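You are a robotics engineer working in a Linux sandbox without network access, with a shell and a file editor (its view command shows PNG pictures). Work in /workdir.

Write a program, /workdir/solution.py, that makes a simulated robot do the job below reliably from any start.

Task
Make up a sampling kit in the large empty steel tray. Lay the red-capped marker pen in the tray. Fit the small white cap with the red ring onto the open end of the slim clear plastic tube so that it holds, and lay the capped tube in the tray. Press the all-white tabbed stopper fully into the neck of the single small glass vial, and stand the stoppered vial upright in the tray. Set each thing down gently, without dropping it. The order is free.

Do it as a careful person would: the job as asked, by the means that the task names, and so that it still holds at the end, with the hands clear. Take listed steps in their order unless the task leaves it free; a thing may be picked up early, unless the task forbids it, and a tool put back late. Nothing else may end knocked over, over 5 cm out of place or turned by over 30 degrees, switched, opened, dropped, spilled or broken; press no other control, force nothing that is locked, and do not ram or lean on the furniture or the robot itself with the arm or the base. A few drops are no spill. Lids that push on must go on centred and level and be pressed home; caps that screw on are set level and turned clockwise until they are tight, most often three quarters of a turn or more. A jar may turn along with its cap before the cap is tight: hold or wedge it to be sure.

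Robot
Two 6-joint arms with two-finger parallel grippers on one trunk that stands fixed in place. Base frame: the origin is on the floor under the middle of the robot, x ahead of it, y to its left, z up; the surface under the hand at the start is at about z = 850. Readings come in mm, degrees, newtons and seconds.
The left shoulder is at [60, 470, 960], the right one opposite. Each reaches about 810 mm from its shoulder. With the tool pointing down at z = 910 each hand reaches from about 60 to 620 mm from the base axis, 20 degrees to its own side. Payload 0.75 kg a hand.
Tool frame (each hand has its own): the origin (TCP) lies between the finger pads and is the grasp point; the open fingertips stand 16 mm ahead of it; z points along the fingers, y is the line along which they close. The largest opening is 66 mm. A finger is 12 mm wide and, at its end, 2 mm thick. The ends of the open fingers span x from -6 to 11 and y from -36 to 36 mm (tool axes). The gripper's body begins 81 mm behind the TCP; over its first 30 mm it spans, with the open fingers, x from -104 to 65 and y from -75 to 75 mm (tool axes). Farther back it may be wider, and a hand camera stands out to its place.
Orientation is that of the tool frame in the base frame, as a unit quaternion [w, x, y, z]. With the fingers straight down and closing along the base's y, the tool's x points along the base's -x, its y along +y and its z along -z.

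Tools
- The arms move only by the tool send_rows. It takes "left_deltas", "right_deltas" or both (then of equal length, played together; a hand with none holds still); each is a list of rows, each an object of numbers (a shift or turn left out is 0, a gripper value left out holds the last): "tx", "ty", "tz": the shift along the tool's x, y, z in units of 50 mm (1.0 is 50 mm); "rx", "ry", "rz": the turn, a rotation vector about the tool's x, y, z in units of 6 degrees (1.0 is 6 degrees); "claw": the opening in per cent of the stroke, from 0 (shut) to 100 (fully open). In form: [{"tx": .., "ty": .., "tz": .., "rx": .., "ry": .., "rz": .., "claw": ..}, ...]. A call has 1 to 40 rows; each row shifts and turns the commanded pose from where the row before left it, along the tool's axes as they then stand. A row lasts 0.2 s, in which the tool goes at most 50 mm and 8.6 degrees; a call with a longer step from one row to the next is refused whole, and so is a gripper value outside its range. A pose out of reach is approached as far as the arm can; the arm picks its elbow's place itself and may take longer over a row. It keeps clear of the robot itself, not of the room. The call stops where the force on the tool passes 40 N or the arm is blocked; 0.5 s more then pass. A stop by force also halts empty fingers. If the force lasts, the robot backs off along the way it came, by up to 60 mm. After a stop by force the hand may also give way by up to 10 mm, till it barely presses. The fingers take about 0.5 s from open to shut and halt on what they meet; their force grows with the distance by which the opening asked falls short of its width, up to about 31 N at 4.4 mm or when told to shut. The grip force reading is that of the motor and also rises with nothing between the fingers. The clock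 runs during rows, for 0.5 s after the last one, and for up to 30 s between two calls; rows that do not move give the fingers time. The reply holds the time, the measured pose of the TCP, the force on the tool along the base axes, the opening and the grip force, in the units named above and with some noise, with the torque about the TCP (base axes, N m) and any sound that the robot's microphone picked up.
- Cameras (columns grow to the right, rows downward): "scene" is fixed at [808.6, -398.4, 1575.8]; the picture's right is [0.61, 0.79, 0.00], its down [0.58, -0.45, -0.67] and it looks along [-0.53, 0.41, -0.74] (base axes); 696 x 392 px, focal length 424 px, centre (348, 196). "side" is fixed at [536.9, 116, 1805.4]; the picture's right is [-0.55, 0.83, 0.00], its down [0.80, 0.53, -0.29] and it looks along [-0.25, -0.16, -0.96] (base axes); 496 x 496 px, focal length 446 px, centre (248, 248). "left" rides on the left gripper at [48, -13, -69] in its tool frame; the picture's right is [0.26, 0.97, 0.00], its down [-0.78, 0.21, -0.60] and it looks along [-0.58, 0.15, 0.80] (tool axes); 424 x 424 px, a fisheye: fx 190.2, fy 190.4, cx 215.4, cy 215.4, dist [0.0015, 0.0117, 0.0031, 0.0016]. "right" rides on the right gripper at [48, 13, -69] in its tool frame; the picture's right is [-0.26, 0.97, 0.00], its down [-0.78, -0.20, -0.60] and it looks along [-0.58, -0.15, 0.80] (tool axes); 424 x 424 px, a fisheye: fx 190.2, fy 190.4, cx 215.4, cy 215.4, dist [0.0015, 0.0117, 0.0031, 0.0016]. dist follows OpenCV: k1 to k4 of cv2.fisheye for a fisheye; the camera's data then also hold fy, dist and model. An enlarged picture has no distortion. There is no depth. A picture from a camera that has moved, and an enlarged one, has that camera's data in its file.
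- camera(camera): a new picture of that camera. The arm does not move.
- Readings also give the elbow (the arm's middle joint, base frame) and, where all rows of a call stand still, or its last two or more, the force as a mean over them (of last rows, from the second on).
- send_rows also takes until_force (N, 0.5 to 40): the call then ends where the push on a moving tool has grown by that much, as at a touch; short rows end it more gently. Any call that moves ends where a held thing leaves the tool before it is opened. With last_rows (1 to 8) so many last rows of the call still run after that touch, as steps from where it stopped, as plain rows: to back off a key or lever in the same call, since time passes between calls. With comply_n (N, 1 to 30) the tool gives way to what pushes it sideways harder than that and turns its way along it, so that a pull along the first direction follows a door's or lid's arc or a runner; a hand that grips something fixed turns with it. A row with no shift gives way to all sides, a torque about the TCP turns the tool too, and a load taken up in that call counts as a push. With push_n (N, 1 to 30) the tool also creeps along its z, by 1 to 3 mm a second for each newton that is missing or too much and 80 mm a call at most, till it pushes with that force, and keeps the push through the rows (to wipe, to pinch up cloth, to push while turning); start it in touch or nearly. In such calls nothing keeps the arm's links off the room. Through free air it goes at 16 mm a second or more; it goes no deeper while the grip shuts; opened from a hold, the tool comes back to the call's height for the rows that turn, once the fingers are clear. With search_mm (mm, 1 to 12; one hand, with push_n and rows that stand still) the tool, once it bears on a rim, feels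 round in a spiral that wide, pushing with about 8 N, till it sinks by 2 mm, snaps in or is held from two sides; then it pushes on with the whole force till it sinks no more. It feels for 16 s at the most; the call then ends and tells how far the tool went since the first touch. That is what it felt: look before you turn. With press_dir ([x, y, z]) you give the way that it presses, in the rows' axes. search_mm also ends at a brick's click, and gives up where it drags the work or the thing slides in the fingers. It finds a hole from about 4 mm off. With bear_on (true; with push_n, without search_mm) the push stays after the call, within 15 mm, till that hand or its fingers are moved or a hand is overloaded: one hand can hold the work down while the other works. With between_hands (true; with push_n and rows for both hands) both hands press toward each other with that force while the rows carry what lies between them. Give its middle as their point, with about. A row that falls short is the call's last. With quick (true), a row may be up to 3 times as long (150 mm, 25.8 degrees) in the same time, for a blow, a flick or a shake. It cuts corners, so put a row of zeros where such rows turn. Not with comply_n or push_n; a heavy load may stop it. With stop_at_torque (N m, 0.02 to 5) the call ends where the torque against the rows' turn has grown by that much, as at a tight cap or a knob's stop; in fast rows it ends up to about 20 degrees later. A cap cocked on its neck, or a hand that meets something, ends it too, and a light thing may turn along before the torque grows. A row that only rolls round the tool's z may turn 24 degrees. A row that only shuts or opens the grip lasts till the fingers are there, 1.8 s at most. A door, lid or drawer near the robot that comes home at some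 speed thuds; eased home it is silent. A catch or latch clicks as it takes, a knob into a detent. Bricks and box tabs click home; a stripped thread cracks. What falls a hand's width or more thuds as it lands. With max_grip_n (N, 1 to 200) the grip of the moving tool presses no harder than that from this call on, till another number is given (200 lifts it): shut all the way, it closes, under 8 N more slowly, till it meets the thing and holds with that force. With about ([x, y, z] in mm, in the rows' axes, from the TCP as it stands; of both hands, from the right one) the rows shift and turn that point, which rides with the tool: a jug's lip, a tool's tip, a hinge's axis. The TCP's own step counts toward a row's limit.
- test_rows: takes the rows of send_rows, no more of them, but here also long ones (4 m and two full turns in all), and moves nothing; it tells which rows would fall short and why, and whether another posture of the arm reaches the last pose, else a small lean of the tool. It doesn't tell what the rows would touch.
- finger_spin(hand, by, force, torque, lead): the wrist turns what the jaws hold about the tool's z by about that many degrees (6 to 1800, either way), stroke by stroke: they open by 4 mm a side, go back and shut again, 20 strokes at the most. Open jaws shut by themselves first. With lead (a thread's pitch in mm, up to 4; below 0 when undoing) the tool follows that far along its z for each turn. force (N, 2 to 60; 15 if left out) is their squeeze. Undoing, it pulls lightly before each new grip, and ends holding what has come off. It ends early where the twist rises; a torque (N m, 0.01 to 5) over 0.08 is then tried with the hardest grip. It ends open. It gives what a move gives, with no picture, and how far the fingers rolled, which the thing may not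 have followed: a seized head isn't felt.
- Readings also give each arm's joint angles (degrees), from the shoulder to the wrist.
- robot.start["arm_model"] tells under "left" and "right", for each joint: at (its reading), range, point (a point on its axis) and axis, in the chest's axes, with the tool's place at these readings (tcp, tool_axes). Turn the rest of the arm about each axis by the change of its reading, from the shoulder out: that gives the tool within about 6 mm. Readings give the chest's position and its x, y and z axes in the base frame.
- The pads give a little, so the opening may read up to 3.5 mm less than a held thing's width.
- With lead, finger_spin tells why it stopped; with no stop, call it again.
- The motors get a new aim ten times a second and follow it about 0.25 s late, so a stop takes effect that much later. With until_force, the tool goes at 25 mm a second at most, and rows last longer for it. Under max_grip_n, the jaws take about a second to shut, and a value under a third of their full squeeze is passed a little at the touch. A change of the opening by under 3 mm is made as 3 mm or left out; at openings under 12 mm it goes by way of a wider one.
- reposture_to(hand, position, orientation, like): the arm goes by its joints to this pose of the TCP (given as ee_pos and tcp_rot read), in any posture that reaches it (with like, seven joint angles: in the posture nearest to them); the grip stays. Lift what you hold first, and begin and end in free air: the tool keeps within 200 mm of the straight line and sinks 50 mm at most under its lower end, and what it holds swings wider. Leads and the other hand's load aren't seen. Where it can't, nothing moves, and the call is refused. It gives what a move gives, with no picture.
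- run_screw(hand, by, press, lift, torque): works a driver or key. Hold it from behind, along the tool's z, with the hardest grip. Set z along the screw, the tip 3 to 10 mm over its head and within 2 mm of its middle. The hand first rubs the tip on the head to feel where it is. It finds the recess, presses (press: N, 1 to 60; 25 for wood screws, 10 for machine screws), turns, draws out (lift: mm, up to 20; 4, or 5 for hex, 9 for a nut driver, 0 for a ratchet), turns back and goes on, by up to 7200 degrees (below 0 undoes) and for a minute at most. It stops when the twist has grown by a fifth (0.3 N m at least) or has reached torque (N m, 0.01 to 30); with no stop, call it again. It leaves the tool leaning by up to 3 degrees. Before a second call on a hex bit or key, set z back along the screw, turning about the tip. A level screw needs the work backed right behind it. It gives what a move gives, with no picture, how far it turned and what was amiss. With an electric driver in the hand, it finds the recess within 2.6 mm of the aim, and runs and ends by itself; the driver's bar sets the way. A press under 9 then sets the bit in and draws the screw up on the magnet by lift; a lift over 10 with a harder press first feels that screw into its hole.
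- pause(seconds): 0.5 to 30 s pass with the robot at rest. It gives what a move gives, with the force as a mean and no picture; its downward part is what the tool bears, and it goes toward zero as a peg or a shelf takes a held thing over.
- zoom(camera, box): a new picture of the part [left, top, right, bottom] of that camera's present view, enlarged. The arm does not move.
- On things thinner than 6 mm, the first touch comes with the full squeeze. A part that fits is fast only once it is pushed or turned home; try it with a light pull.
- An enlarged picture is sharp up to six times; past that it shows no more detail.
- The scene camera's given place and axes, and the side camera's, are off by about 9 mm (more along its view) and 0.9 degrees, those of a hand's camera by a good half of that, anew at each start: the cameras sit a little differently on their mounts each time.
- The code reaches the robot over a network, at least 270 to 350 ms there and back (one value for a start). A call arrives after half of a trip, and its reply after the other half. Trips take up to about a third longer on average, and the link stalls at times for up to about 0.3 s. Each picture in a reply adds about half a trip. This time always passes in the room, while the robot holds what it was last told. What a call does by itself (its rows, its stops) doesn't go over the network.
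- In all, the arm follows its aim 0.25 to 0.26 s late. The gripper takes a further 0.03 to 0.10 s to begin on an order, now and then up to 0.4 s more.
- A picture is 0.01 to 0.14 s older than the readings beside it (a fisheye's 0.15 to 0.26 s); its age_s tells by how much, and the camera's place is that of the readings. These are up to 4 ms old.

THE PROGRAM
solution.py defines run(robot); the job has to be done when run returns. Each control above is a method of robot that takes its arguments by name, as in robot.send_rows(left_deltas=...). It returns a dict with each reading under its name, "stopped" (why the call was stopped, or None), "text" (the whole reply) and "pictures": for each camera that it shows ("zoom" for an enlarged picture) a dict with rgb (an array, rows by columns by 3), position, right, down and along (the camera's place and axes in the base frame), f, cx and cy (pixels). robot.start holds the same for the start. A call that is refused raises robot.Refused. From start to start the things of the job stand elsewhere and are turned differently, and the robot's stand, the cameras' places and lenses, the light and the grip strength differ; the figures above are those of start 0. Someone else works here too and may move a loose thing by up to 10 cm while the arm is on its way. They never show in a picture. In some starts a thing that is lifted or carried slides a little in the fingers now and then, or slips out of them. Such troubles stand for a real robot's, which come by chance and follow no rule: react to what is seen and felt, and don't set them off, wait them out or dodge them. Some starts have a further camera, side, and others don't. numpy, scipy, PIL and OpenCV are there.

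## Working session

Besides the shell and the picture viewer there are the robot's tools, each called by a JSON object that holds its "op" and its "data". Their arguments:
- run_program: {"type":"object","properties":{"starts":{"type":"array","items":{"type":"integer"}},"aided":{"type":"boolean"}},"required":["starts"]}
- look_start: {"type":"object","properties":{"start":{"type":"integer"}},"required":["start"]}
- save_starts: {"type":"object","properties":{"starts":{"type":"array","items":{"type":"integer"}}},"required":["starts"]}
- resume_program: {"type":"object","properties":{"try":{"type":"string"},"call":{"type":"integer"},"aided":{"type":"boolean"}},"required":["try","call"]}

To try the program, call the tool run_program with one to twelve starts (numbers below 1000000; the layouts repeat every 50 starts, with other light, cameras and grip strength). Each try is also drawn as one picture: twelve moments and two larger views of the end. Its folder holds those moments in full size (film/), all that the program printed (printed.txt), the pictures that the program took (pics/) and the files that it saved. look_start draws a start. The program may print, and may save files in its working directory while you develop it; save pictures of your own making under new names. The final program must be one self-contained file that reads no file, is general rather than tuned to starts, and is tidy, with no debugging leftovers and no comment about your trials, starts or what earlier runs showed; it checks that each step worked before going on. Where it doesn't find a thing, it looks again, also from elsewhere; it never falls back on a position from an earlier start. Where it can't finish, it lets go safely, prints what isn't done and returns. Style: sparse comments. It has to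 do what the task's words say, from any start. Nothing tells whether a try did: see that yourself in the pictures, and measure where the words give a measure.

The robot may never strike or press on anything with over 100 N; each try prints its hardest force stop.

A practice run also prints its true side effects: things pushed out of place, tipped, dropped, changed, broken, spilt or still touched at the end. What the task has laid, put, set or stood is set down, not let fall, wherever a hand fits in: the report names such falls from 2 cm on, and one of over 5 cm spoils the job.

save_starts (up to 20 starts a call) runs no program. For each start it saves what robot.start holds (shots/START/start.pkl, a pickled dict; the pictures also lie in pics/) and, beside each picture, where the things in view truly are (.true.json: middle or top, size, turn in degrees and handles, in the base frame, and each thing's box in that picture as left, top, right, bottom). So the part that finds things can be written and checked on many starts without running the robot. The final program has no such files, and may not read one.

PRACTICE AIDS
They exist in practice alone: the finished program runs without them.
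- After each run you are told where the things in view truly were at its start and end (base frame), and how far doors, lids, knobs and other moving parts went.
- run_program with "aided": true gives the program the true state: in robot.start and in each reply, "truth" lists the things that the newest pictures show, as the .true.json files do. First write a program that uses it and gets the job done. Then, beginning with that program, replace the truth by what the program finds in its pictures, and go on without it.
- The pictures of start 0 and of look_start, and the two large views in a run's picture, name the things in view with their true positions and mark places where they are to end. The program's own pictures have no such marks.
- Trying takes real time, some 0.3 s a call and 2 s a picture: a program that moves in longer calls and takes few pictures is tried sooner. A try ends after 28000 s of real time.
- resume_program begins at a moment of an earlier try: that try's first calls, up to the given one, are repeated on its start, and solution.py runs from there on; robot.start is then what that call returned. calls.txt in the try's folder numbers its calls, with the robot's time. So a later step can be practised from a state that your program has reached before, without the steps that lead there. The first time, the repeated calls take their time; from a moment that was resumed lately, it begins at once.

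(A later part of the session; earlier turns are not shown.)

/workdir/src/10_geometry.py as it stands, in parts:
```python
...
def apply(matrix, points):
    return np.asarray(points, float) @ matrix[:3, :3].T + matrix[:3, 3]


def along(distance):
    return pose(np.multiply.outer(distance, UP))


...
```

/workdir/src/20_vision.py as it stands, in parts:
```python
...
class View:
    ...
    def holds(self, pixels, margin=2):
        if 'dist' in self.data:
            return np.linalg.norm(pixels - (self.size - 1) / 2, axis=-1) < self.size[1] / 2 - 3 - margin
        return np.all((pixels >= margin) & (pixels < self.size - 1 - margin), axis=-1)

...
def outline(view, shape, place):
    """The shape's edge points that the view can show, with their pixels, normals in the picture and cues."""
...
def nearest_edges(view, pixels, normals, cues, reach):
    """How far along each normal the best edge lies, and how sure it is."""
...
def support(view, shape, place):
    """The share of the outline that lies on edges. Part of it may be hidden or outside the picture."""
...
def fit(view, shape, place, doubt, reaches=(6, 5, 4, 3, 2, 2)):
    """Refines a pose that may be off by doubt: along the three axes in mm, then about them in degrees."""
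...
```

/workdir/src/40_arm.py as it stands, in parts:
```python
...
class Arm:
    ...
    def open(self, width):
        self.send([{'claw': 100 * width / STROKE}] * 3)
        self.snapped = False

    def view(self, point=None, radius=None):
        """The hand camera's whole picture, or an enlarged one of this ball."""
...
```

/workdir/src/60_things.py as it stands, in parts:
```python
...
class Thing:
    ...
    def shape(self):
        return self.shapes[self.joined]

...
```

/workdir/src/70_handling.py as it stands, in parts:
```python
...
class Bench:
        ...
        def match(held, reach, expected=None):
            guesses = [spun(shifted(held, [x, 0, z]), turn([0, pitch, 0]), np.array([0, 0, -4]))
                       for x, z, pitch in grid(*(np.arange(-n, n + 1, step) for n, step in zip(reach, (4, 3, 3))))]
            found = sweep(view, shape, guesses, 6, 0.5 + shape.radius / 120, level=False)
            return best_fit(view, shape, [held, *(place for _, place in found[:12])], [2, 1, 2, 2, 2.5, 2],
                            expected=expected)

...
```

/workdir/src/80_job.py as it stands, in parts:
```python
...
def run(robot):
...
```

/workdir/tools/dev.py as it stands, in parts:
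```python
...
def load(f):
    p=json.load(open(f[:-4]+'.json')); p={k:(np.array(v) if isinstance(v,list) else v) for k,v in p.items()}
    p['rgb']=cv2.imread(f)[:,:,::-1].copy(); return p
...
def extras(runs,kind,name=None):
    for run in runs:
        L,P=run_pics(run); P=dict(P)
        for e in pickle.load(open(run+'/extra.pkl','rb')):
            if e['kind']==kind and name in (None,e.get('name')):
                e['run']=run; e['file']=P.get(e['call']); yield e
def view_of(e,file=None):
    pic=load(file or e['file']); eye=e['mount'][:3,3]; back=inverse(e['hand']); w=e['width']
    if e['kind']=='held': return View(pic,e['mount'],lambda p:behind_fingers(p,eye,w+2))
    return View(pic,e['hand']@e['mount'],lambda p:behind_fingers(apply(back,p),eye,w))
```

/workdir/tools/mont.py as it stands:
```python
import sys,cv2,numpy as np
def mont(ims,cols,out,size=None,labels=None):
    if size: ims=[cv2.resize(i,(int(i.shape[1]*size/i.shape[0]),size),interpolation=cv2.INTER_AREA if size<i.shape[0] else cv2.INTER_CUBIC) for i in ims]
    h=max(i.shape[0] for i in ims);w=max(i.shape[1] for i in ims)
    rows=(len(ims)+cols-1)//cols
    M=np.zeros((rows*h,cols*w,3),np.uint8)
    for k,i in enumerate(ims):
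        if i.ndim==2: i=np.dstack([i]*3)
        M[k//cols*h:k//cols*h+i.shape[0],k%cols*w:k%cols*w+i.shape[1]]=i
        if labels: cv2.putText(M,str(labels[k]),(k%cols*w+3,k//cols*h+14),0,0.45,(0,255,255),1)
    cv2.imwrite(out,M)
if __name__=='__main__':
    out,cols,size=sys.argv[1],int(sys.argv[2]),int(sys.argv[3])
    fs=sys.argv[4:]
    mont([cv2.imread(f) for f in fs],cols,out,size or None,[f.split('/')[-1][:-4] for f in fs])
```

View /workdir/v/a.png

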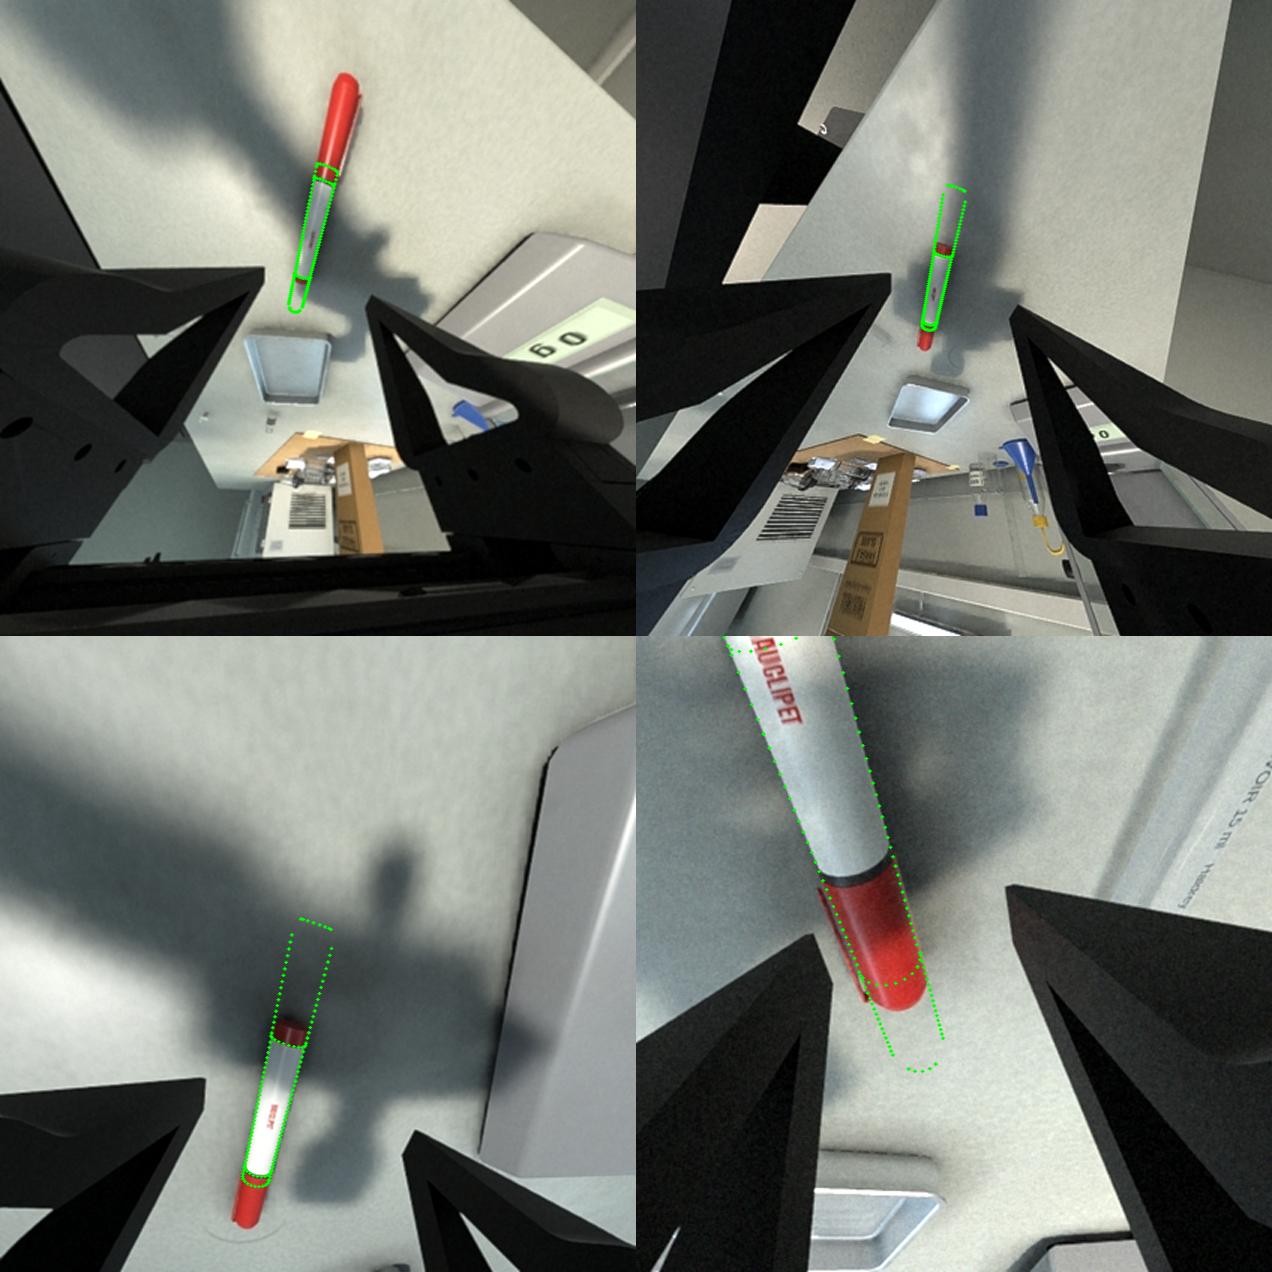

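```bash
cd /workdir; grep -v "CHECK" runs/036_start29/diag.txt | sed 's/  */ /g' | cut -c1-150 | awk -F'[# ]' '$2>400' | grep -v "cap (\|vial (\|stopper (\|tube (" | head -90
```

```text
#420 t1090 plan marker 1.0 left [426. 235. 856.] tilt 15 -> [434. 53. 856.] tilt 15 True
#424 t1103 look l marker (10) 0.53 moved [-0.7 0. -0.2] err [-32.1 -18.3 0.9] tilt 90.0/0
#427 t1108 look l marker (5) 0.55 moved [-0.1 -0.1 0. ] err [-32.2 -18.4 0.9] tilt 90.0/0
#431 t1115 held l marker w15.6 far0.51 0.50 moved [-0.2 -0. 0.5] [-0.1 -0. -0.2] err [-32.4 -19.8 0. ] tilt 90.2/2 kept
#431 t1115 plan marker 0.4 left False -> [434. 53. 856.] tilt 15 True
#435 t1130 look l tray (96) 0.64 moved [-0.4 1.2 -0.2] err [ 0.4 -9.3 -0.2] tilt 0.0/0
#436 t1130 held l marker w15.6 far0.44 0.40 moved [-0.3 0.1 0.7] [-0.1 -0.3 -0.3] err [-11.2 27.1 -1.4] tilt 90.3/2 kept
#453 t1166 sink l 5 left 15.8 n 16 miss [-0.27 0.65] max 0.7 push 5.2 [-6.6 6.6 8.3]
#456 t1171 look l marker (12) 0.37 moved [ 0.5 0.2 -4.4] err [-10.4 27.9 -12.7] tilt 90.0/10
#456 t1171 TROUBLE the marker is not where it was
#462 t1183 look l tray (96) 0.81 moved [ 0.3 -1.6 0.2] err [ 0.7 -10.9 0. ] tilt 0.2/0
#465 t1191 look l marker (48) 0.40 moved [ 1.6 1.3 -4.9] err [ -9.3 28.9 -13.2] tilt 90.0/10
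#466 t1191 look l marker (rec:.37) 0.37 moved [-0.9 -1.3 0.3] err [-10.2 27.6 -13. ] tilt 90.0/10
#486 t1235 search marker
#497 t1267 look l marker (48) 0.43 moved [-14.6 -4.4 0.6] err [-10.2 28.5 -12.4] tilt 90.0/10
#498 t1267 look l marker (rec:.34) 0.34 moved [-0.3 0.2 0.4] err [-10.5 28.7 -12.1] tilt 90.0/10
#501 t1275 look l marker (48) 0.56 moved [ 4.1 -63.7 0.6] err [ 16.1 -65.2 -12.4] tilt 90.0/10
#502 t1275 look l marker (rec:.33) 0.33 moved [-2. 0.5 -0.6] err [ 14.1 -64.7 -12.9] tilt 90.0/10
#506 t1293 look l marker (48) 0.18 moved [-2.9 9. 0.1] err [201.8 298.6 -12.9] tilt 90.0/10
#507 t1293 look l marker (rec:.09) 0.09 moved [ 0.4 -0.8 -0.1] err [202.2 297.8 -13. ] tilt 90.0/10
#522 t1331 look l marker (48) 0.49 moved [ 8.8 -11.4 -0. ] err [ 4.6 -8.1 -13. ] tilt 90.0/10
#523 t1331 look l marker (rec:.54) 0.54 moved [ 0.4 -7.3 5.5] err [ 5. -15.4 -7.5] tilt 89.9/10
#526 t1338 look l marker (48) 0.41 moved [ 8.3 -11.1 -0.2] err [ -9.2 29.1 -13.2] tilt 90.0/10
#527 t1338 look l marker (rec:.35) 0.35 moved [-0.7 -1.5 0. ] err [-10. 27.6 -13.2] tilt 90.0/10
#530 t1345 look l marker (48) 0.51 moved [1.1 4.1 0.1] err [ 8.3 -23.9 -12.9] tilt 90.0/10
#531 t1345 look l marker (rec:.41) 0.41 moved [-0.3 0.5 0.7] err [ 7.9 -23.4 -12.2] tilt 90.1/10
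#539 t1384 look l marker (48) 0.54 moved [ -9.4 -15.7 0.1] err [ 4.7 -8.5 -12.9] tilt 90.0/10
#540 t1384 look l marker (rec:.44) 0.44 moved [-0.7 -0.1 0.8] err [ 4. -8.6 -12. ] tilt 90.0/10
#543 t1391 look l marker (48) 0.41 moved [-7.8 -5.2 -0.3] err [ -9.3 29.1 -13.3] tilt 90.0/10
#544 t1391 look l marker (rec:.35) 0.35 moved [-0.8 -1.3 0.1] err [-10.1 27.7 -13.1] tilt 90.0/10
#547 t1399 look l marker (48) 0.33 moved [-28.5 4.1 0.2] err [ 74.9 419.3 -12.8] tilt 90.0/10
#548 t1399 look l marker (rec:.33) 0.33 moved [ 7.2 0.2 -0.2] err [ 82.1 419.5 -13. ] tilt 90.0/10
#556 t1442 look l marker (48) 0.48 moved [ -7.1 -19.6 -0.1] err [ 4.2 -8.5 -13.1] tilt 90.0/10
#557 t1442 look l marker (rec:.43) 0.43 moved [-0.2 -0.2 0.6] err [ 4. -8.7 -12.4] tilt 90.0/10
#560 t1448 look l marker (48) 0.43 moved [-6.8 -6.1 -0.4] err [ -9.5 28.9 -13.4] tilt 90.0/10
#561 t1448 look l marker (rec:.35) 0.35 moved [-0.3 -1.5 0.3] err [ -9.8 27.3 -13.1] tilt 90.0/10
#564 t1457 look l marker (48) 0.15 moved [ 4.1 -14.5 -0.1] err [-255.8 129.4 -13.1] tilt 90.0/10
#565 t1457 look l marker (rec:.12) 0.12 moved [-0.2 -0.1 0. ] err [-256. 129.3 -13. ] tilt 90.0/10
#572 t1496 look r marker (48) 0.04 moved [0.3 0.6 0. ] err [ 254.4 -108.5 -13. ] tilt 90.0/10
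#573 t1496 look r marker (rec:.04) 0.04 moved [0.3 0.5 0.1] err [ 254.7 -108. -12.9] tilt 90.0/10
#580 t1522 look l marker (48) 0.28 moved [-55.9 59.9 -0.1] err [193. 120.8 -13.1] tilt 90.0/10
#581 t1522 look l marker (rec:.34) 0.34 moved [-6.6 3.4 -2.8] err [186.4 124.1 -15.9] tilt 90.0/10
#588 t1563 look r marker (48) 0.11 moved [ -3.5 -15.9 0. ] err [ 51.2 -709.1 -13. ] tilt 90.0/10
#589 t1563 look r marker (rec:.08) 0.08 moved [-0.1 1. 0.1] err [ 51.1 -708.1 -12.9] tilt 90.0/10
#592 t1570 look r marker (48) 0.16 moved [-6.9 -8.8 -0.1] err [ 37.4 -662. -13.1] tilt 90.0/10
#593 t1570 look r marker (rec:.15) 0.15 moved [ 2.6 -6.8 -0.1] err [ 39.9 -668.8 -13.1] tilt 90.0/10
#596 t1577 look r marker (48) 0.31 moved [-10.1 57.9 -0.3] err [ 137.3 -712.5 -13.3] tilt 90.0/10
#597 t1577 look r marker (rec:.30) 0.30 moved [-0.5 0.5 0. ] err [ 136.7 -712. -13.3] tilt 90.0/10
#603 t1612 look l marker (48) 0.17 moved [ 17.4 -22.3 0.1] err [-65.8 105.4 -12.9] tilt 90.0/10
#604 t1612 look l marker (rec:.10) 0.10 moved [-1.1 0.8 -0. ] err [-66.9 106.2 -12.9] tilt 90.0/10
#612 t1655 look l marker (48) 0.18 moved [-17.3 26.2 -0.2] err [ -1.3 76.6 -13.2] tilt 90.0/10
#613 t1655 look l marker (rec:.09) 0.09 moved [ 0.1 0.6 -0. ] err [ -1.2 77.2 -13.2] tilt 90.0/10
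#618 t1672 look l marker (48) 0.23 moved [-63.2 -37. -0.1] err [209.3 635.2 -13.1] tilt 90.0/10
#619 t1672 look l marker (rec:.23) 0.23 moved [ 0. -0.4 0. ] err [209.3 634.8 -13.1] tilt 90.0/10
#623 t1685 look l marker (48) 0.45 moved [ 5. -14.8 -0.1] err [ -3.9 13.3 -13.1] tilt 90.0/10
#624 t1685 look l marker (rec:.35) 0.35 moved [-0.3 -0.7 -0.1] err [ -4.2 12.6 -13.2] tilt 90.0/10
#631 t1721 look r marker (48) 0.42 moved [ 48.4 -37.7 0.6] err [ 306.8 -599.2 -12.4] tilt 90.0/10
#632 t1721 look r marker (rec:.28) 0.28 moved [-1.7 0.5 0.6] err [ 305.1 -598.7 -11.7] tilt 90.1/10
#636 t1737 look r marker (48) 0.34 moved [ 58.4 -86.9 0.2] err [ 217.9 -627.9 -12.8] tilt 90.0/10
#637 t1737 look r marker (rec:.26) 0.26 moved [-0.7 -1.4 0. ] err [ 217.2 -629.4 -12.8] tilt 90.0/10
#645 t1775 look r marker (48) 0.19 moved [50.5 15.3 0. ] err [ 9.1 -58.6 -13. ] tilt 90.0/10
#646 t1775 look r marker (rec:.12) 0.12 moved [-0.2 -1.2 0.1] err [ 8.9 -59.7 -12.9] tilt 90.0/10
#649 t1783 look r marker (48) 0.16 moved [-2.1 -1.7 -0.2] err [ -50.3 -104.9 -13.2] tilt 90.0/10
#650 t1783 look r marker (rec:.11) 0.11 moved [-0.6 -1.4 -0.1] err [ -50.8 -106.4 -13.3] tilt 90.0/10
#655 t1801 look l marker (48) 0.49 moved [18.6 2. -0.2] err [ 2.4 -8.8 -13.2] tilt 90.0/10
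#656 t1801 look l marker (rec:.44) 0.44 moved [-0.5 -0.1 0.3] err [ 1.9 -8.9 -12.9] tilt 90.0/10
#659 t1814 look l marker (48) 0.49 moved [ 9. -11.6 -0. ] err [ 4.8 -8.3 -13. ] tilt 90.0/10
#660 t1814 look l marker (rec:.53) 0.53 moved [ 0.7 -8.1 5.3] err [ 5.4 -16.4 -7.7] tilt 89.9/10
#663 t1821 look l marker (48) 0.42 moved [ 8.1 -10.9 -0.2] err [ -9.5 29.3 -13.2] tilt 90.0/10
#664 t1821 look l marker (rec:.35) 0.35 moved [-0.4 -1.6 -0. ] err [ -9.9 27.7 -13.2] tilt 90.0/10
#667 t1828 look l marker (48) 0.51 moved [1.2 3.8 0. ] err [ 8.3 -24.2 -13. ] tilt 90.0/10
#668 t1828 look l marker (rec:.41) 0.41 moved [-0.8 0.9 0.7] err [ 7.4 -23.3 -12.3] tilt 90.0/10
#679 t1859 look l marker (48) 0.44 moved [ -8.5 -20.6 -0.3] err [ -4. 12.2 -13.3] tilt 90.0/10
#680 t1859 look l marker (rec:.33) 0.33 moved [-1.4 0.6 0.8] err [ -5.4 12.8 -12.4] tilt 90.0/10
#683 t1866 look l marker (48) 0.49 moved [ -7.7 -22.1 3.7] err [ 4.3 -23.5 -9.3] tilt 90.0/10
#684 t1866 look l marker (rec:.41) 0.41 moved [ 0.5 -3.9 -2.4] err [ 4.8 -27.4 -11.8] tilt 90.0/10
#688 t1884 look l marker (48) 0.14 moved [1.3 1.4 0.1] err [206.1 290.9 -12.9] tilt 90.0/10
#689 t1884 look l marker (rec:.09) 0.09 moved [ 1.3 -1.6 -0.1] err [207.4 289.3 -13. ] tilt 90.0/10
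#704 t1924 look l marker (48) 0.50 moved [ 9.2 -11.2 -0.1] err [ 4.9 -7.8 -13.1] tilt 90.0/10
#705 t1924 look l marker (rec:.54) 0.54 moved [ 0.6 -8. 5.5] err [ 5.5 -15.8 -7.6] tilt 89.9/10
#708 t1930 look l marker (48) 0.50 moved [ 20.6 -48.7 0. ] err [ 3. -8.5 -13. ] tilt 90.0/10
#709 t1930 look l marker (rec:.34) 0.34 moved [-1.2 -1.3 0.1] err [ 1.8 -9.8 -12.8] tilt 90.0/10
#712 t1937 look l marker (48) 0.51 moved [0.9 4.5 0.2] err [ 8. -23.4 -12.8] tilt 90.0/10
#713 t1937 look l marker (rec:.41) 0.41 moved [-0.3 0.1 0.6] err [ 7.7 -23.3 -12.1] tilt 90.1/10
#721 t1979 look l marker (48) 0.49 moved [ -9.6 -15.2 -0. ] err [ 4.4 -8.7 -13. ] tilt 90.0/10
#722 t1979 look l marker (rec:.43) 0.43 moved [-0.7 0. 0.8] err [ 3.7 -8.7 -12.2] tilt 90.0/10
#725 t1986 look l marker (48) 0.42 moved [-3.6 -9.9 -0.5] err [ -9.4 29. -13.5] tilt 90.0/10
#726 t1986 look l marker (rec:.38) 0.38 moved [-0.7 -1.3 0.4] err [-10.1 27.6 -13.1] tilt 90.0/10
#729 t1994 look l marker (48) 0.25 moved [ -9.6 -19.2 -0.1] err [108.9 385.6 -13.1] tilt 90.0/10
#730 t1994 look l marker (rec:.24) 0.24 moved [-6.9 12.3 -2.9] err [102. 397.9 -16. ] tilt 90.0/10
```

```bash
cd /workdir; grep -v "CHECK" runs/036_start29/diag.txt | sed 's/  */ /g' | cut -c1-150 | awk -F'[# ]' '$2>730' | grep -B3 "TROUBLE\|STEP \['cap" | grep -v "^--" | head -50; grep -n "plan marker\|held l marker\|held r marker" runs/036_start29/diag.txt | sed 's/  */ /g' | cut -c1-160 | tail -12
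```

```text
#845 t2408 look r marker (rec:.05) 0.05 moved [ 0.8 -0.3 -0. ] err [ -60.9 -167.2 -13.1] tilt 90.0/10
#850 t2424 look l marker (48) 0.50 moved [ 20.6 -14.8 1.3] err [ 11.9 -31.9 -11.7] tilt 90.0/10
#851 t2424 look l marker (rec:.42) 0.42 moved [-0.2 -0.1 1.5] err [ 11.7 -32. -10.2] tilt 90.0/10
#851 t2424 TROUBLE the marker is not to be seen
#1143 t3329 look l marker (48) 0.53 moved [ -4.5 -23.1 0. ] err [ 4.6 -8.3 -13. ] tilt 90.0/10
#1144 t3329 look l marker (rec:.43) 0.43 moved [-0.6 0.1 0.8] err [ 4. -8.2 -12.1] tilt 90.0/10
#1147 t3343 STOP stopped in row 4 (left hand): the force on the tool passed its limit at 40 N (the readings are from after the stop); the commanded po
#1147 t3343 TROUBLE the left arm stopped: stopped in row 4 (left hand): the force on the tool passed its limit at 40 N (the readings are from after th
#1153 t3358 look l tray (96) 0.80 moved [ 0.1 -0.1 0. ] err [ 0.8 -10.8 -0.2] tilt 0.2/0
#1155 t3371 STOP stopped in row 6 (left hand): the force on the tool passed its limit at 40 N (the readings are from after the stop); the commanded po
#1155 t3371 TROUBLE the left arm stopped: stopped in row 6 (left hand): the force on the tool passed its limit at 40 N (the readings are from after th
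#1161 t3386 look l tray (96) 0.79 moved [0. 0. 0.1] err [ 0.8 -10.8 -0.1] tilt 0.2/0
#1163 t3400 STOP stopped in row 6 (left hand): the force on the tool passed its limit at 41 N (the readings are from after the stop); the commanded po
#1163 t3400 TROUBLE the left arm stopped: stopped in row 6 (left hand): the force on the tool passed its limit at 41 N (the readings are from after th
#1548 t4628 look l marker (rec:.11) 0.11 moved [-0.7 -0.6 -0.1] err [ 31.9 -96.3 -12.9] tilt 90.0/10
#1554 t4651 look r marker (48) 0.30 moved [-82.7 -14.8 -0.5] err [ 27. -69.3 -13.5] tilt 90.0/10
#1555 t4651 look r marker (rec:.26) 0.26 moved [-0.3 0.1 0.2] err [ 26.7 -69.2 -13.3] tilt 90.0/10
#1555 t4651 TROUBLE the marker is not to be seen
#1794 t5429 held l marker w15.6 far0.76 0.76 moved [-0.1 0.2 0.7] [ 0.3 -0.5 -0.2] err [ 3. -10.3 -2.3] tilt 89.5/2 
#1819 t5481 sink l 5 left 9.6 n 24 miss [-0.39 -0.27] max 1.1 push 6.0 [-4.1 4.5 10.5]
#1822 t5485 look l marker (12) 0.71 moved [-0. 0. 1.6] err [ 1.6 -10.1 -1. ] tilt 89.8/0
#1822 t5485 STEP ['cap the tube']
98:#346 t921 plan marker 0.6 left False -> [429. 95. 855.] tilt 0 True
100:#351 t936 held l marker w15.6 far0.50 0.49 moved [0. 0.1 0.7] [ 0. -0.5 0.2] err [ 13.8 -47.8 -1.5] tilt 89.1/1 
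103:#369 t973 plan marker 2.6 left False -> [446. 241. 855.] tilt 1 True
104:#372 t983 held l marker w15.6 far0.49 0.48 moved [0.4 0.2 2.7] [ 0.3 11.5 -0.7] err [-30.4 -17.2 -7.6] tilt 101.6/11 
118:#420 t1090 plan marker 1.0 left [426. 235. 856.] tilt 15 -> [434. 53. 856.] tilt 15 True
121:#431 t1115 held l marker w15.6 far0.51 0.50 moved [-0.2 -0. 0.5] [-0.1 -0. -0.2] err [-32.4 -19.8 0. ] tilt 90.2/2 kept
122:#431 t1115 plan marker 0.4 left False -> [434. 53. 856.] tilt 15 True
124:#436 t1130 held l marker w15.6 far0.44 0.40 moved [-0.3 0.1 0.7] [-0.1 -0.3 -0.3] err [-11.2 27.1 -1.4] tilt 90.3/2 kept
548:#1776 t5389 plan marker 1.2 left [440. 37. 859.] tilt 15 -> [431. 83. 856.] tilt 15 True
551:#1789 t5418 held l marker w15.6 far0.73 0.73 moved [-3.5 -0.3 -7. ] [ 0.2 -10.5 1.1] err [ 1.4 -10.6 -2.2] tilt 79.6/10 
552:#1789 t5418 plan marker 0.9 left False -> [424. 79. 853.] tilt 4 True
554:#1794 t5429 held l marker w15.6 far0.76 0.76 moved [-0.1 0.2 0.7] [ 0.3 -0.5 -0.2] err [ 3. -10.3 -2.3] tilt 89.5/2 
```

```bash
cd /workdir; grep -v "CHECK" runs/036_start29/diag.txt | sed 's/  */ /g' | cut -c1-150 | awk -F'[# ]' '($2>1135&&$2<1170)||($2>1765&&$2<1790)'; python3 - <<'E'
import pickle,numpy as np
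np.set_printoptions(precision=0,suppress=True,linewidth=200)
L=pickle.load(open('/workdir/runs/036_start29/log.pkl','rb'))
for i in list(range(1143,1149))+list(range(1153,1157)):
    n,k,d,_=L[i]; print(i,n,len(k.get('left_deltas',[])),np.array(d.get('left_ee_pos',0)),np.array(d.get('left_joint angles',0)),np.array(d.get('left_force',0)),np.array(d.get('right_ee_pos',0)))
E
```

```text
#1143 t3329 look l marker (48) 0.53 moved [ -4.5 -23.1 0. ] err [ 4.6 -8.3 -13. ] tilt 90.0/10
#1144 t3329 look l marker (rec:.43) 0.43 moved [-0.6 0.1 0.8] err [ 4. -8.2 -12.1] tilt 90.0/10
#1147 t3343 STOP stopped in row 4 (left hand): the force on the tool passed its limit at 40 N (the readings are from after the stop); the commanded po
#1147 t3343 TROUBLE the left arm stopped: stopped in row 4 (left hand): the force on the tool passed its limit at 40 N (the readings are from after th
#1153 t3358 look l tray (96) 0.80 moved [ 0.1 -0.1 0. ] err [ 0.8 -10.8 -0.2] tilt 0.2/0
#1155 t3371 STOP stopped in row 6 (left hand): the force on the tool passed its limit at 40 N (the readings are from after the stop); the commanded po
#1155 t3371 TROUBLE the left arm stopped: stopped in row 6 (left hand): the force on the tool passed its limit at 40 N (the readings are from after th
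#1161 t3386 look l tray (96) 0.79 moved [0. 0. 0.1] err [ 0.8 -10.8 -0.1] tilt 0.2/0
#1163 t3400 STOP stopped in row 6 (left hand): the force on the tool passed its limit at 41 N (the readings are from after the stop); the commanded po
#1163 t3400 TROUBLE the left arm stopped: stopped in row 6 (left hand): the force on the tool passed its limit at 41 N (the readings are from after th
#1169 t3414 look l tray (96) 0.81 moved [ 0.1 -0.3 0.1] err [ 0.9 -11.1 0. ] tilt 0.2/0
#1766 t5358 look r marker (rec:.14) 0.14 moved [-0.4 -0.4 0.2] err [-12. -70.2 -12.6] tilt 90.0/10
#1769 t5366 look r marker (48) 0.21 moved [80.8 34.2 -0.1] err [ 19.7 -113.9 -13.1] tilt 90.0/10
#1770 t5366 look r marker (rec:.12) 0.12 moved [-0.4 0.8 -0.1] err [ 19.3 -113. -13.1] tilt 90.0/10
#1775 t5389 look l marker (48) 0.50 moved [ 8.7 -11.3 0.2] err [ 4.5 -8. -12.8] tilt 90.0/10
#1776 t5389 look l marker (rec:.49) 0.49 moved [-1.8 0.6 4. ] err [ 2.6 -7.4 -8.8] tilt 89.9/10
#1776 t5389 plan marker 1.2 left [440. 37. 859.] tilt 15 -> [431. 83. 856.] tilt 15 True
#1780 t5402 look l marker (10) 0.44 moved [-1.1 -0.9 -0.5] err [ 1.5 -8.3 -9.4] tilt 90.0/10
#1782 t5405 look l marker (5) 0.42 moved [ 0.6 -0. -0. ] err [ 2.1 -8.3 -9.4] tilt 89.9/10
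#1789 t5418 held l marker w15.6 far0.73 0.73 moved [-3.5 -0.3 -7. ] [ 0.2 -10.5 1.1] err [ 1.4 -10.6 -2.2] tilt 79.6/10 
#1789 t5418 plan marker 0.9 left False -> [424. 79. 853.] tilt 4 True
1143 zoom 0 0 0 0 0
1144 zoom 0 0 0 0 0
1145 send_rows 40 [648. 258. 948.] [ 13.  30.   0.  92. 100.  23. -37.] [ 4. -0.  0.] [ 273. -386. 1086.]
1146 send_rows 1 [647. 258. 948.] [ 13.  30.   0.  92.  99.  23. -36.] [-3.  1. -2.] [ 273. -386. 1086.]
1147 send_rows 7 [654. 259. 934.] [ 12.  32.   0.  92. 111.  24. -49.] [-3.  1.  2.] [ 273. -386. 1086.]
1148 send_rows 2 [654. 259. 935.] [ 13.  32.   0.  92. 110.  24. -49.] [-2.  1.  1.] [ 273. -386. 1086.]
1153 camera 0 0 0 0 0
1154 send_rows 38 [652. 258. 956.] [ 13.  30.   0.  90.  97.  23. -35.] [ 1. -0.  0.] [ 273. -386. 1086.]
1155 send_rows 8 [654. 259. 936.] [ 12.  32.   0.  92. 114.  25. -53.] [-5.  1.  0.] [ 273. -386. 1086.]
1156 send_rows 2 [654. 259. 936.] [ 12.  32.   0.  92. 115.  25. -53.] [10. -1. -1.] [ 273. -386. 1086.]
```

```bash
cd /workdir/tools; cat > t36.py <<'E'
import re,glob,collections,numpy as np
S=collections.defaultdict(list)
for f in glob.glob('/workdir/runs/03[13456]_*/diag.txt'):
    if '036_start29' in f: continue
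    for l in open(f):
        m=re.match(r'#(\d+) t\d+ (look|held) . (\w+) (\S+) (?:far\S+ )?(\d\.\d\d) moved.*err \[(.*?)\]',l)
        if m:
            e=np.linalg.norm([float(x) for x in m[6].split()]); k='held' if m[2]=='held' else m[4][:4]
            if e<22: S[m[3],k].append((float(m[5]),f[14:-9],m[1]))
for k in sorted(S):
    v=sorted(S[k]); print(k,len(v),np.percentile([x[0] for x in v],[0,3,10,50]).round(2),v[:2])
E
python3 t36.py; python3 - <<'E'
import sys; sys.path.insert(0,'/workdir/tools')
import pickle,glob,numpy as np
rows={}
for r in sorted(glob.glob('/workdir/runs/03*_start*/log.pkl')):
    k=int(r.split('start')[1].split('/')[0])%50
    if k in rows: continue
    L=pickle.load(open(r,'rb')); T={}
    for l in L:
        for t in l[2].get('truth') or []:
            if 'centre' in t: T.setdefault(t['name'],t)
    try: t=T['steel instrument tray']; c=T['red-ringed cap']['centre']
    except KeyError: continue
    a=np.radians(t['yaw']); rows[k]=T
    print(k,c[:2],t['centre'][:2],'far %.0f'%(t['centre'][0]+103*abs(np.cos(a))+63*abs(np.sin(a))),end=' | ')
T=rows[29]
print()
for n,t in T.items(): print(n,t['centre'],t.get('size'),t.get('yaw'))
E
```

```text
('cap', '(10)') 29 [0.62 0.66 0.69 0.74] [(0.62, '031_start9', '177'), (0.67, '033_start16', '137')]
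('cap', '(12)') 4 [0.69 0.69 0.7  0.73] [(0.69, '035_start24', '554'), (0.71, '035_start26', '263')]
('cap', '(48)') 48 [0.28 0.47 0.64 0.73] [(0.28, '031_start11', '579'), (0.39, '031_start11', '573')]
('cap', '(5)') 29 [0.63 0.63 0.65 0.69] [(0.63, '031_start9', '179'), (0.63, '035_start16', '178')]
('cap', '(rec') 48 [0.28 0.47 0.64 0.74] [(0.28, '031_start11', '580'), (0.39, '031_start11', '574')]
('cap', 'held') 95 [0.56 0.58 0.6  0.67] [(0.56, '036_start28', '439'), (0.57, '031_start9', '230')]
('marker', '(10)') 45 [0.71 0.71 0.74 0.81] [(0.71, '031_start9', '131'), (0.71, '033_start16', '94')]
('marker', '(12)') 43 [0.64 0.64 0.68 0.78] [(0.64, '035_start16', '171'), (0.64, '036_start70', '206')]
('marker', '(48)') 77 [0.57 0.68 0.71 0.81] [(0.57, '036_start25', '488'), (0.67, '036_start27', '466')]
('marker', '(5)') 45 [0.68 0.69 0.72 0.8 ] [(0.68, '035_start16', '133'), (0.69, '031_start9', '133')]
('marker', '(rec') 77 [0.56 0.67 0.7  0.8 ] [(0.56, '036_start25', '489'), (0.62, '036_start26', '415')]
('marker', 'held') 91 [0.6  0.62 0.65 0.73] [(0.6, '031_start11', '131'), (0.61, '031_start9', '140')]
('mouth', '(10)') 31 [0.5  0.53 0.57 0.63] [(0.5, '036_start70', '266'), (0.53, '036_start28', '436')]
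('mouth', '(4)') 31 [0.42 0.48 0.52 0.65] [(0.42, '031_start14', '233'), (0.49, '036_start28', '440')]
('stopper', '(10)') 26 [0.58 0.62 0.64 0.72] [(0.58, '034_start16', '126'), (0.63, '031_start9', '358')]
('stopper', '(12)') 1 [0.73 0.73 0.73 0.73] [(0.73, '034_start16', '162')]
('stopper', '(48)') 46 [0.58 0.72 0.74 0.78] [(0.58, '034_start16', '21'), (0.72, '036_start28', '272')]
('stopper', '(5)') 26 [0.51 0.53 0.57 0.66] [(0.51, '034_start16', '129'), (0.54, '031_start9', '361')]
('stopper', '(rec') 46 [0.56 0.64 0.66 0.71] [(0.56, '034_start16', '22'), (0.63, '033_start19', '85')]
('stopper', 'held') 81 [0.54 0.55 0.58 0.65] [(0.54, '034_start16', '175'), (0.54, '036_start70', '400')]
('tray', '(96)') 157 [0.39 0.55 0.59 0.74] [(0.39, '033_start19', '152'), (0.49, '033_start19', '401')]
('tube', '(10)') 44 [0.35 0.51 0.54 0.71] [(0.35, '031_start11', '343'), (0.5, '031_start11', '375')]
('tube', '(12)') 43 [0.49 0.5  0.54 0.72] [(0.49, '033_start15', '322'), (0.5, '033_start16', '321')]
('tube', '(48)') 70 [0.45 0.48 0.55 0.64] [(0.45, '033_start15', '508'), (0.46, '035_start16', '465')]
('tube', '(5)') 43 [0.53 0.54 0.56 0.74] [(0.53, '031_start11', '379'), (0.53, '035_start16', '298')]
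('tube', '(rec') 70 [0.44 0.45 0.49 0.65] [(0.44, '035_start16', '466'), (0.45, '031_start14', '460')]
('tube', 'held') 111 [0.5  0.53 0.56 0.68] [(0.5, '036_start70', '355'), (0.52, '031_start11', '315')]
('vial', '(10)') 56 [0.64 0.67 0.69 0.76] [(0.64, '034_start16', '243'), (0.66, '036_start25', '442')]
('vial', '(12)') 29 [0.59 0.6  0.63 0.7 ] [(0.59, '034_start16', '281'), (0.6, '031_start11', '537')]
('vial', '(4)') 27 [0.65 0.69 0.71 0.76] [(0.65, '033_start16', '339'), (0.7, '036_start26', '272')]
('vial', '(48)') 83 [0.4  0.6  0.66 0.8 ] [(0.4, '036_start25', '93'), (0.59, '033_start16', '441')]
('vial', '(5)') 29 [0.55 0.62 0.63 0.7 ] [(0.55, '034_start16', '245'), (0.63, '035_start16', '417')]
('vial', '(8)') 52 [0.44 0.47 0.63 0.73] [(0.44, '033_start16', '367'), (0.45, '033_start16', '401')]
('vial', '(rec') 97 [0.28 0.58 0.61 0.73] [(0.28, '036_start25', '74'), (0.56, '034_start16', '56')]
('vial', 'held') 58 [0.58 0.61 0.65 0.71] [(0.58, '033_start18', '378'), (0.61, '034_start16', '255')]
5 [250.0, -100.0] [476.0, -74.0] far 575 | 6 [250.0, 50.0] [503.0, 63.0] far 601 | 7 [250.0, -50.0] [464.0, -89.0] far 531 | 8 [250.0, 0.0] [495.0, 33.0] far 615 | 11 [300.0, -50.0] [540.0, -41.0] far 652 | 12 [300.0, -50.0] [429.0, -113.0] far 533 | 13 [300.0, -50.0] [582.0, -135.0] far 659 | 14 [250.0, 0.0] [464.0, -40.0] far 567 | 9 [250.0, 0.0] [494.0, -31.0] far 608 | 10 [250.0, -50.0] [476.0, -1.0] far 551 | 15 [250.0, -50.0] [506.0, -24.0] far 611 | 16 [250.0, -100.0] [458.0, -15.0] far 525 | 17 [300.0, -50.0] [532.0, -149.0] far 602 | 18 [250.0, -50.0] [485.0, -52.0] far 590 | 19 [250.0, -50.0] [553.0, -39.0] far 651 | 20 [300.0, -50.0] [568.0, -73.0] far 654 | 21 [250.0, 0.0] [486.0, 88.0] far 600 | 22 [250.0, -100.0] [433.0, -194.0] far 536 | 23 [250.0, 0.0] [510.0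, 63.0] far 628 | 24 [250.0, -100.0] [504.0, -137.0] far 576 | 25 [250.0, -50.0] [534.0, -107.0] far 620 | 26 [250.0, 0.0] [517.0, 68.0] far 622 | 27 [250.0, -100.0] [500.0, -173.0] far 621 | 28 [300.0, 0.0] [568.0, 29.0] far 675 | 29 [250.0, 0.0] [452.0, 78.0] far 538 | 
marker pen [422.0, 326.0, 859.0] [135.0, 20.0, 18.0] 92.0
plastic reservoir tube [298.0, 122.0, 859.0] [29.0, 21.0, 104.0] -91.0
white tabbed stopper [278.0, -197.0, 860.0] [20.0, 20.0, 20.0] 121.0
empty glass vial [449.0, -126.0, 872.0] [24.0, 24.0, 45.0] -6.0
red-ringed cap [250.0, 0.0, 864.0] [18.0, 18.0, 28.0] -90.0
steel instrument tray [452.0, 78.0, 861.0] [207.0, 127.0, 22.0] 104.0
lab balance side door [810.0, 178.0, 1042.0] None None
balance pan [812.0, 280.0, 943.0] [90.0, 90.0, 16.0] -90.0
funnel [920.0, 80.0, 912.0] [135.0, 115.0, 125.0] -90.0
lab balance tare button [691.0, 220.0, 911.0] None None
tall carton [780.0, -360.0, 1004.0] [150.0, 62.0, 300.0] -90.0
front carton flap [747.0, -360.0, 1168.0] None None
top drawer [471.0, 80.0, 693.0] None None
lab beaker [970.0, -60.0, 897.0] [75.0, 71.0, 95.0] -90.0
back carton flap [813.0, -360.0, 1168.0] None None
small zip bag [640.0, -651.0, 860.0] None None
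long-port rubber valve [613.0, -776.0, 869.0] [30.0, 89.0, 90.0] -170.0
wide glass flask [739.0, -638.0, 885.0] [59.0, 59.0, 114.0] -81.0
narrow glass flask [750.0, -583.0, 875.0] [35.0, 35.0, 148.0] -85.0
paper sachet [727.0, -526.0, 857.0] [78.0, 50.0, 7.0] 0.0
black flask cap [811.0, -627.0, 890.0] [69.0, 69.0, 54.0] -81.0
valve knob [634.0, -818.0, 869.0] None None
tubing pack [805.0, -509.0, 863.0] [90.0, 74.0, 18.0] 7.0
grey flask cap [833.0, -575.0, 880.0] [50.0, 50.0, 43.0] -85.0
large zip bag [989.0, -606.0, 877.0] None None
filter disc pouch [894.0, -511.0, 863.0] [98.0, 66.0, 18.0] -100.0
green tape scrap [921.0, -513.0, 875.0] None None
wrapped blue syringe [942.0, -583.0, 880.0] [118.0, 34.0, 17.0] 48.0
```

View /workdir/runs/036_start29/pics/000_side.png

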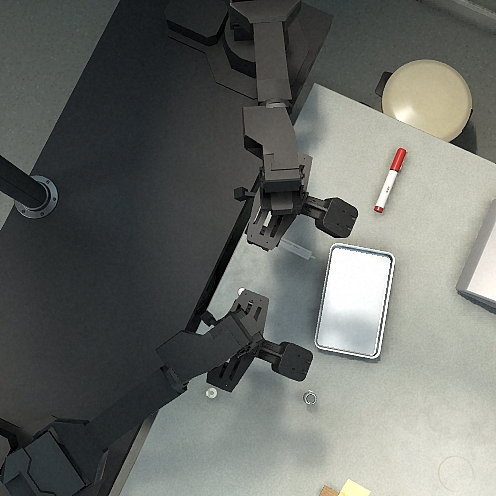

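```bash
cd /workdir/tools; cat > t37.py <<'E'
from dev import *
from multiprocessing import Pool
def both(view,shape,place):
    points,pixels,normals,cues=outline(view,shape,place)
    if len(pixels)<12: return 0,0
    offset,sure=nearest_edges(view,pixels,normals,cues,2.5); on=sure*np.exp(-(offset/1.5)**2); seen=view.holds(pixels)
    st=np.round((points-apply(place,shape.middle))@place[:3,2]/48)
    w=min([on[seen&(st==k)].mean() for k in set(st) if (seen&(st==k)).sum()>15],default=1)
    return support(view,shape,place),w
def one(run):
    out=[]
    for kind in('look','held'):
        for e in extras([run],kind):
            if e['name'] not in('marker','tube') or not e['truth'] or not e['file']: continue
            sh=globals()[e['shape']]; p=e['place']; W=p if kind=='look' else e['hand']@p
            err=np.linalg.norm(apply(W,[0,0,-52*(e['name']=='tube')])-e['truth']['centre'])
            if err>22: continue
            v=view_of(e); tag='held' if kind=='held' else str(e['args'][-1])
            if tag=='rec': sh=sh.from_afar
            false=[both(v,sh,fit(v,sh,p@along(d),[8,8,2,.5,.5,4])) for d in(-50,50)] if tag in('10','rec') else []
            out.append((e['name'],e['shape'],tag,both(v,sh,p),false,run[8:],e['call']))
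    return out
runs=[r for r in sorted(glob.glob('../runs/03[356]_start*')) if '036_start29' not in r]
with Pool(2) as P: R=[x for o in P.map(one,runs,1) for x in o]
pickle.dump(R,open('/tmp/t37.pkl','wb'))
for key in sorted({r[1:3] for r in R}):
    Q=[r for r in R if r[1:3]==key]; T=np.array([r[3] for r in Q]); F=np.array([f for r in Q for f in r[4]]).reshape(-1,2)
    print(key,len(Q),'total',np.percentile(T[:,0],[0,10,50]),'weakest',np.percentile(T[:,1],[0,3,10,50]),min((r[3][1],r[5],r[6]) for r in Q)[1:],len(F) and ('false',np.percentile(F[:,0],[50,90,100]),np.percentile(F[:,1],[50,90,100])))
E
time python3 t37.py
```

```text
('CAPPED', '10') 14 total [0.54 0.55 0.62] weakest [0.34 0.37 0.43 0.54] ('033_start16', 282) ('false', array([0.25, 0.29, 0.38]), array([0.1 , 0.41, 0.45]))
('CAPPED', '12') 33 total [0.49 0.52 0.72] weakest [0.4  0.43 0.46 0.6 ] ('033_start16', 321) 0
('CAPPED', '48') 25 total [0.45 0.53 0.58] weakest [0.26 0.26 0.34 0.49] ('035_start16', 465) 0
('CAPPED', '5') 14 total [0.53 0.55 0.61] weakest [0.38 0.4  0.45 0.55] ('033_start16', 284) 0
('CAPPED', 'held') 47 total [0.5  0.56 0.65] weakest [0.39 0.44 0.49 0.57] ('036_start70', 350) 0
('CAPPED', 'rec') 25 total [0.44 0.49 0.6 ] weakest [0.35 0.36 0.37 0.51] ('033_start15', 509) ('false', array([0.25, 0.32, 0.43]), array([0.2 , 0.44, 0.5 ]))
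('MARKER', '10') 35 total [0.71 0.75 0.8 ] weakest [0.54 0.56 0.62 0.72] ('033_start16', 94) ('false', array([0.35, 0.51, 0.6 ]), array([0.01, 0.5 , 0.52]))
('MARKER', '12') 33 total [0.64 0.67 0.77] weakest [0.47 0.49 0.6  0.73] ('036_start70', 206) 0
('MARKER', '48') 58 total [0.57 0.7  0.83] weakest [0.49 0.57 0.61 0.74] ('036_start25', 488) 0
('MARKER', '5') 35 total [0.68 0.74 0.79] weakest [0.45 0.48 0.58 0.71] ('035_start16', 133) 0
('MARKER', 'held') 71 total [0.58 0.65 0.74] weakest [0.44 0.48 0.52 0.65] ('035_start24', 451) 0
('MARKER', 'rec') 58 total [0.56 0.68 0.79] weakest [0.45 0.54 0.59 0.71] ('036_start26', 415) ('false', array([0.34, 0.52, 0.59]), array([0.02, 0.49, 0.55]))
('TUBE', '10') 20 total [0.68 0.7  0.75] weakest [0.58 0.6  0.64 0.72] ('033_start18', 155) ('false', array([0.43, 0.47, 0.5 ]), array([0.45, 0.56, 0.6 ]))
('TUBE', '12') 1 total [0.82 0.82 0.82] weakest [0.78 0.78 0.78 0.78] ('035_start26', 242) 0
('TUBE', '48') 29 total [0.58 0.63 0.7 ] weakest [0.45 0.45 0.48 0.55] ('036_start27', 83) 0
('TUBE', '5') 20 total [0.72 0.72 0.77] weakest [0.46 0.53 0.58 0.7 ] ('035_start23', 190) 0
('TUBE', 'held') 41 total [0.54 0.6  0.73] weakest [0.44 0.49 0.51 0.63] ('035_start16', 199) 0
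('TUBE', 'rec') 29 total [0.52 0.59 0.67] weakest [0.34 0.34 0.4  0.51] ('033_start16', 90) ('false', array([0.34, 0.39, 0.47]), array([0.31, 0.47, 0.5 ]))
real	0m9.087s
user	0m15.536s
sys	0m1.184s
```

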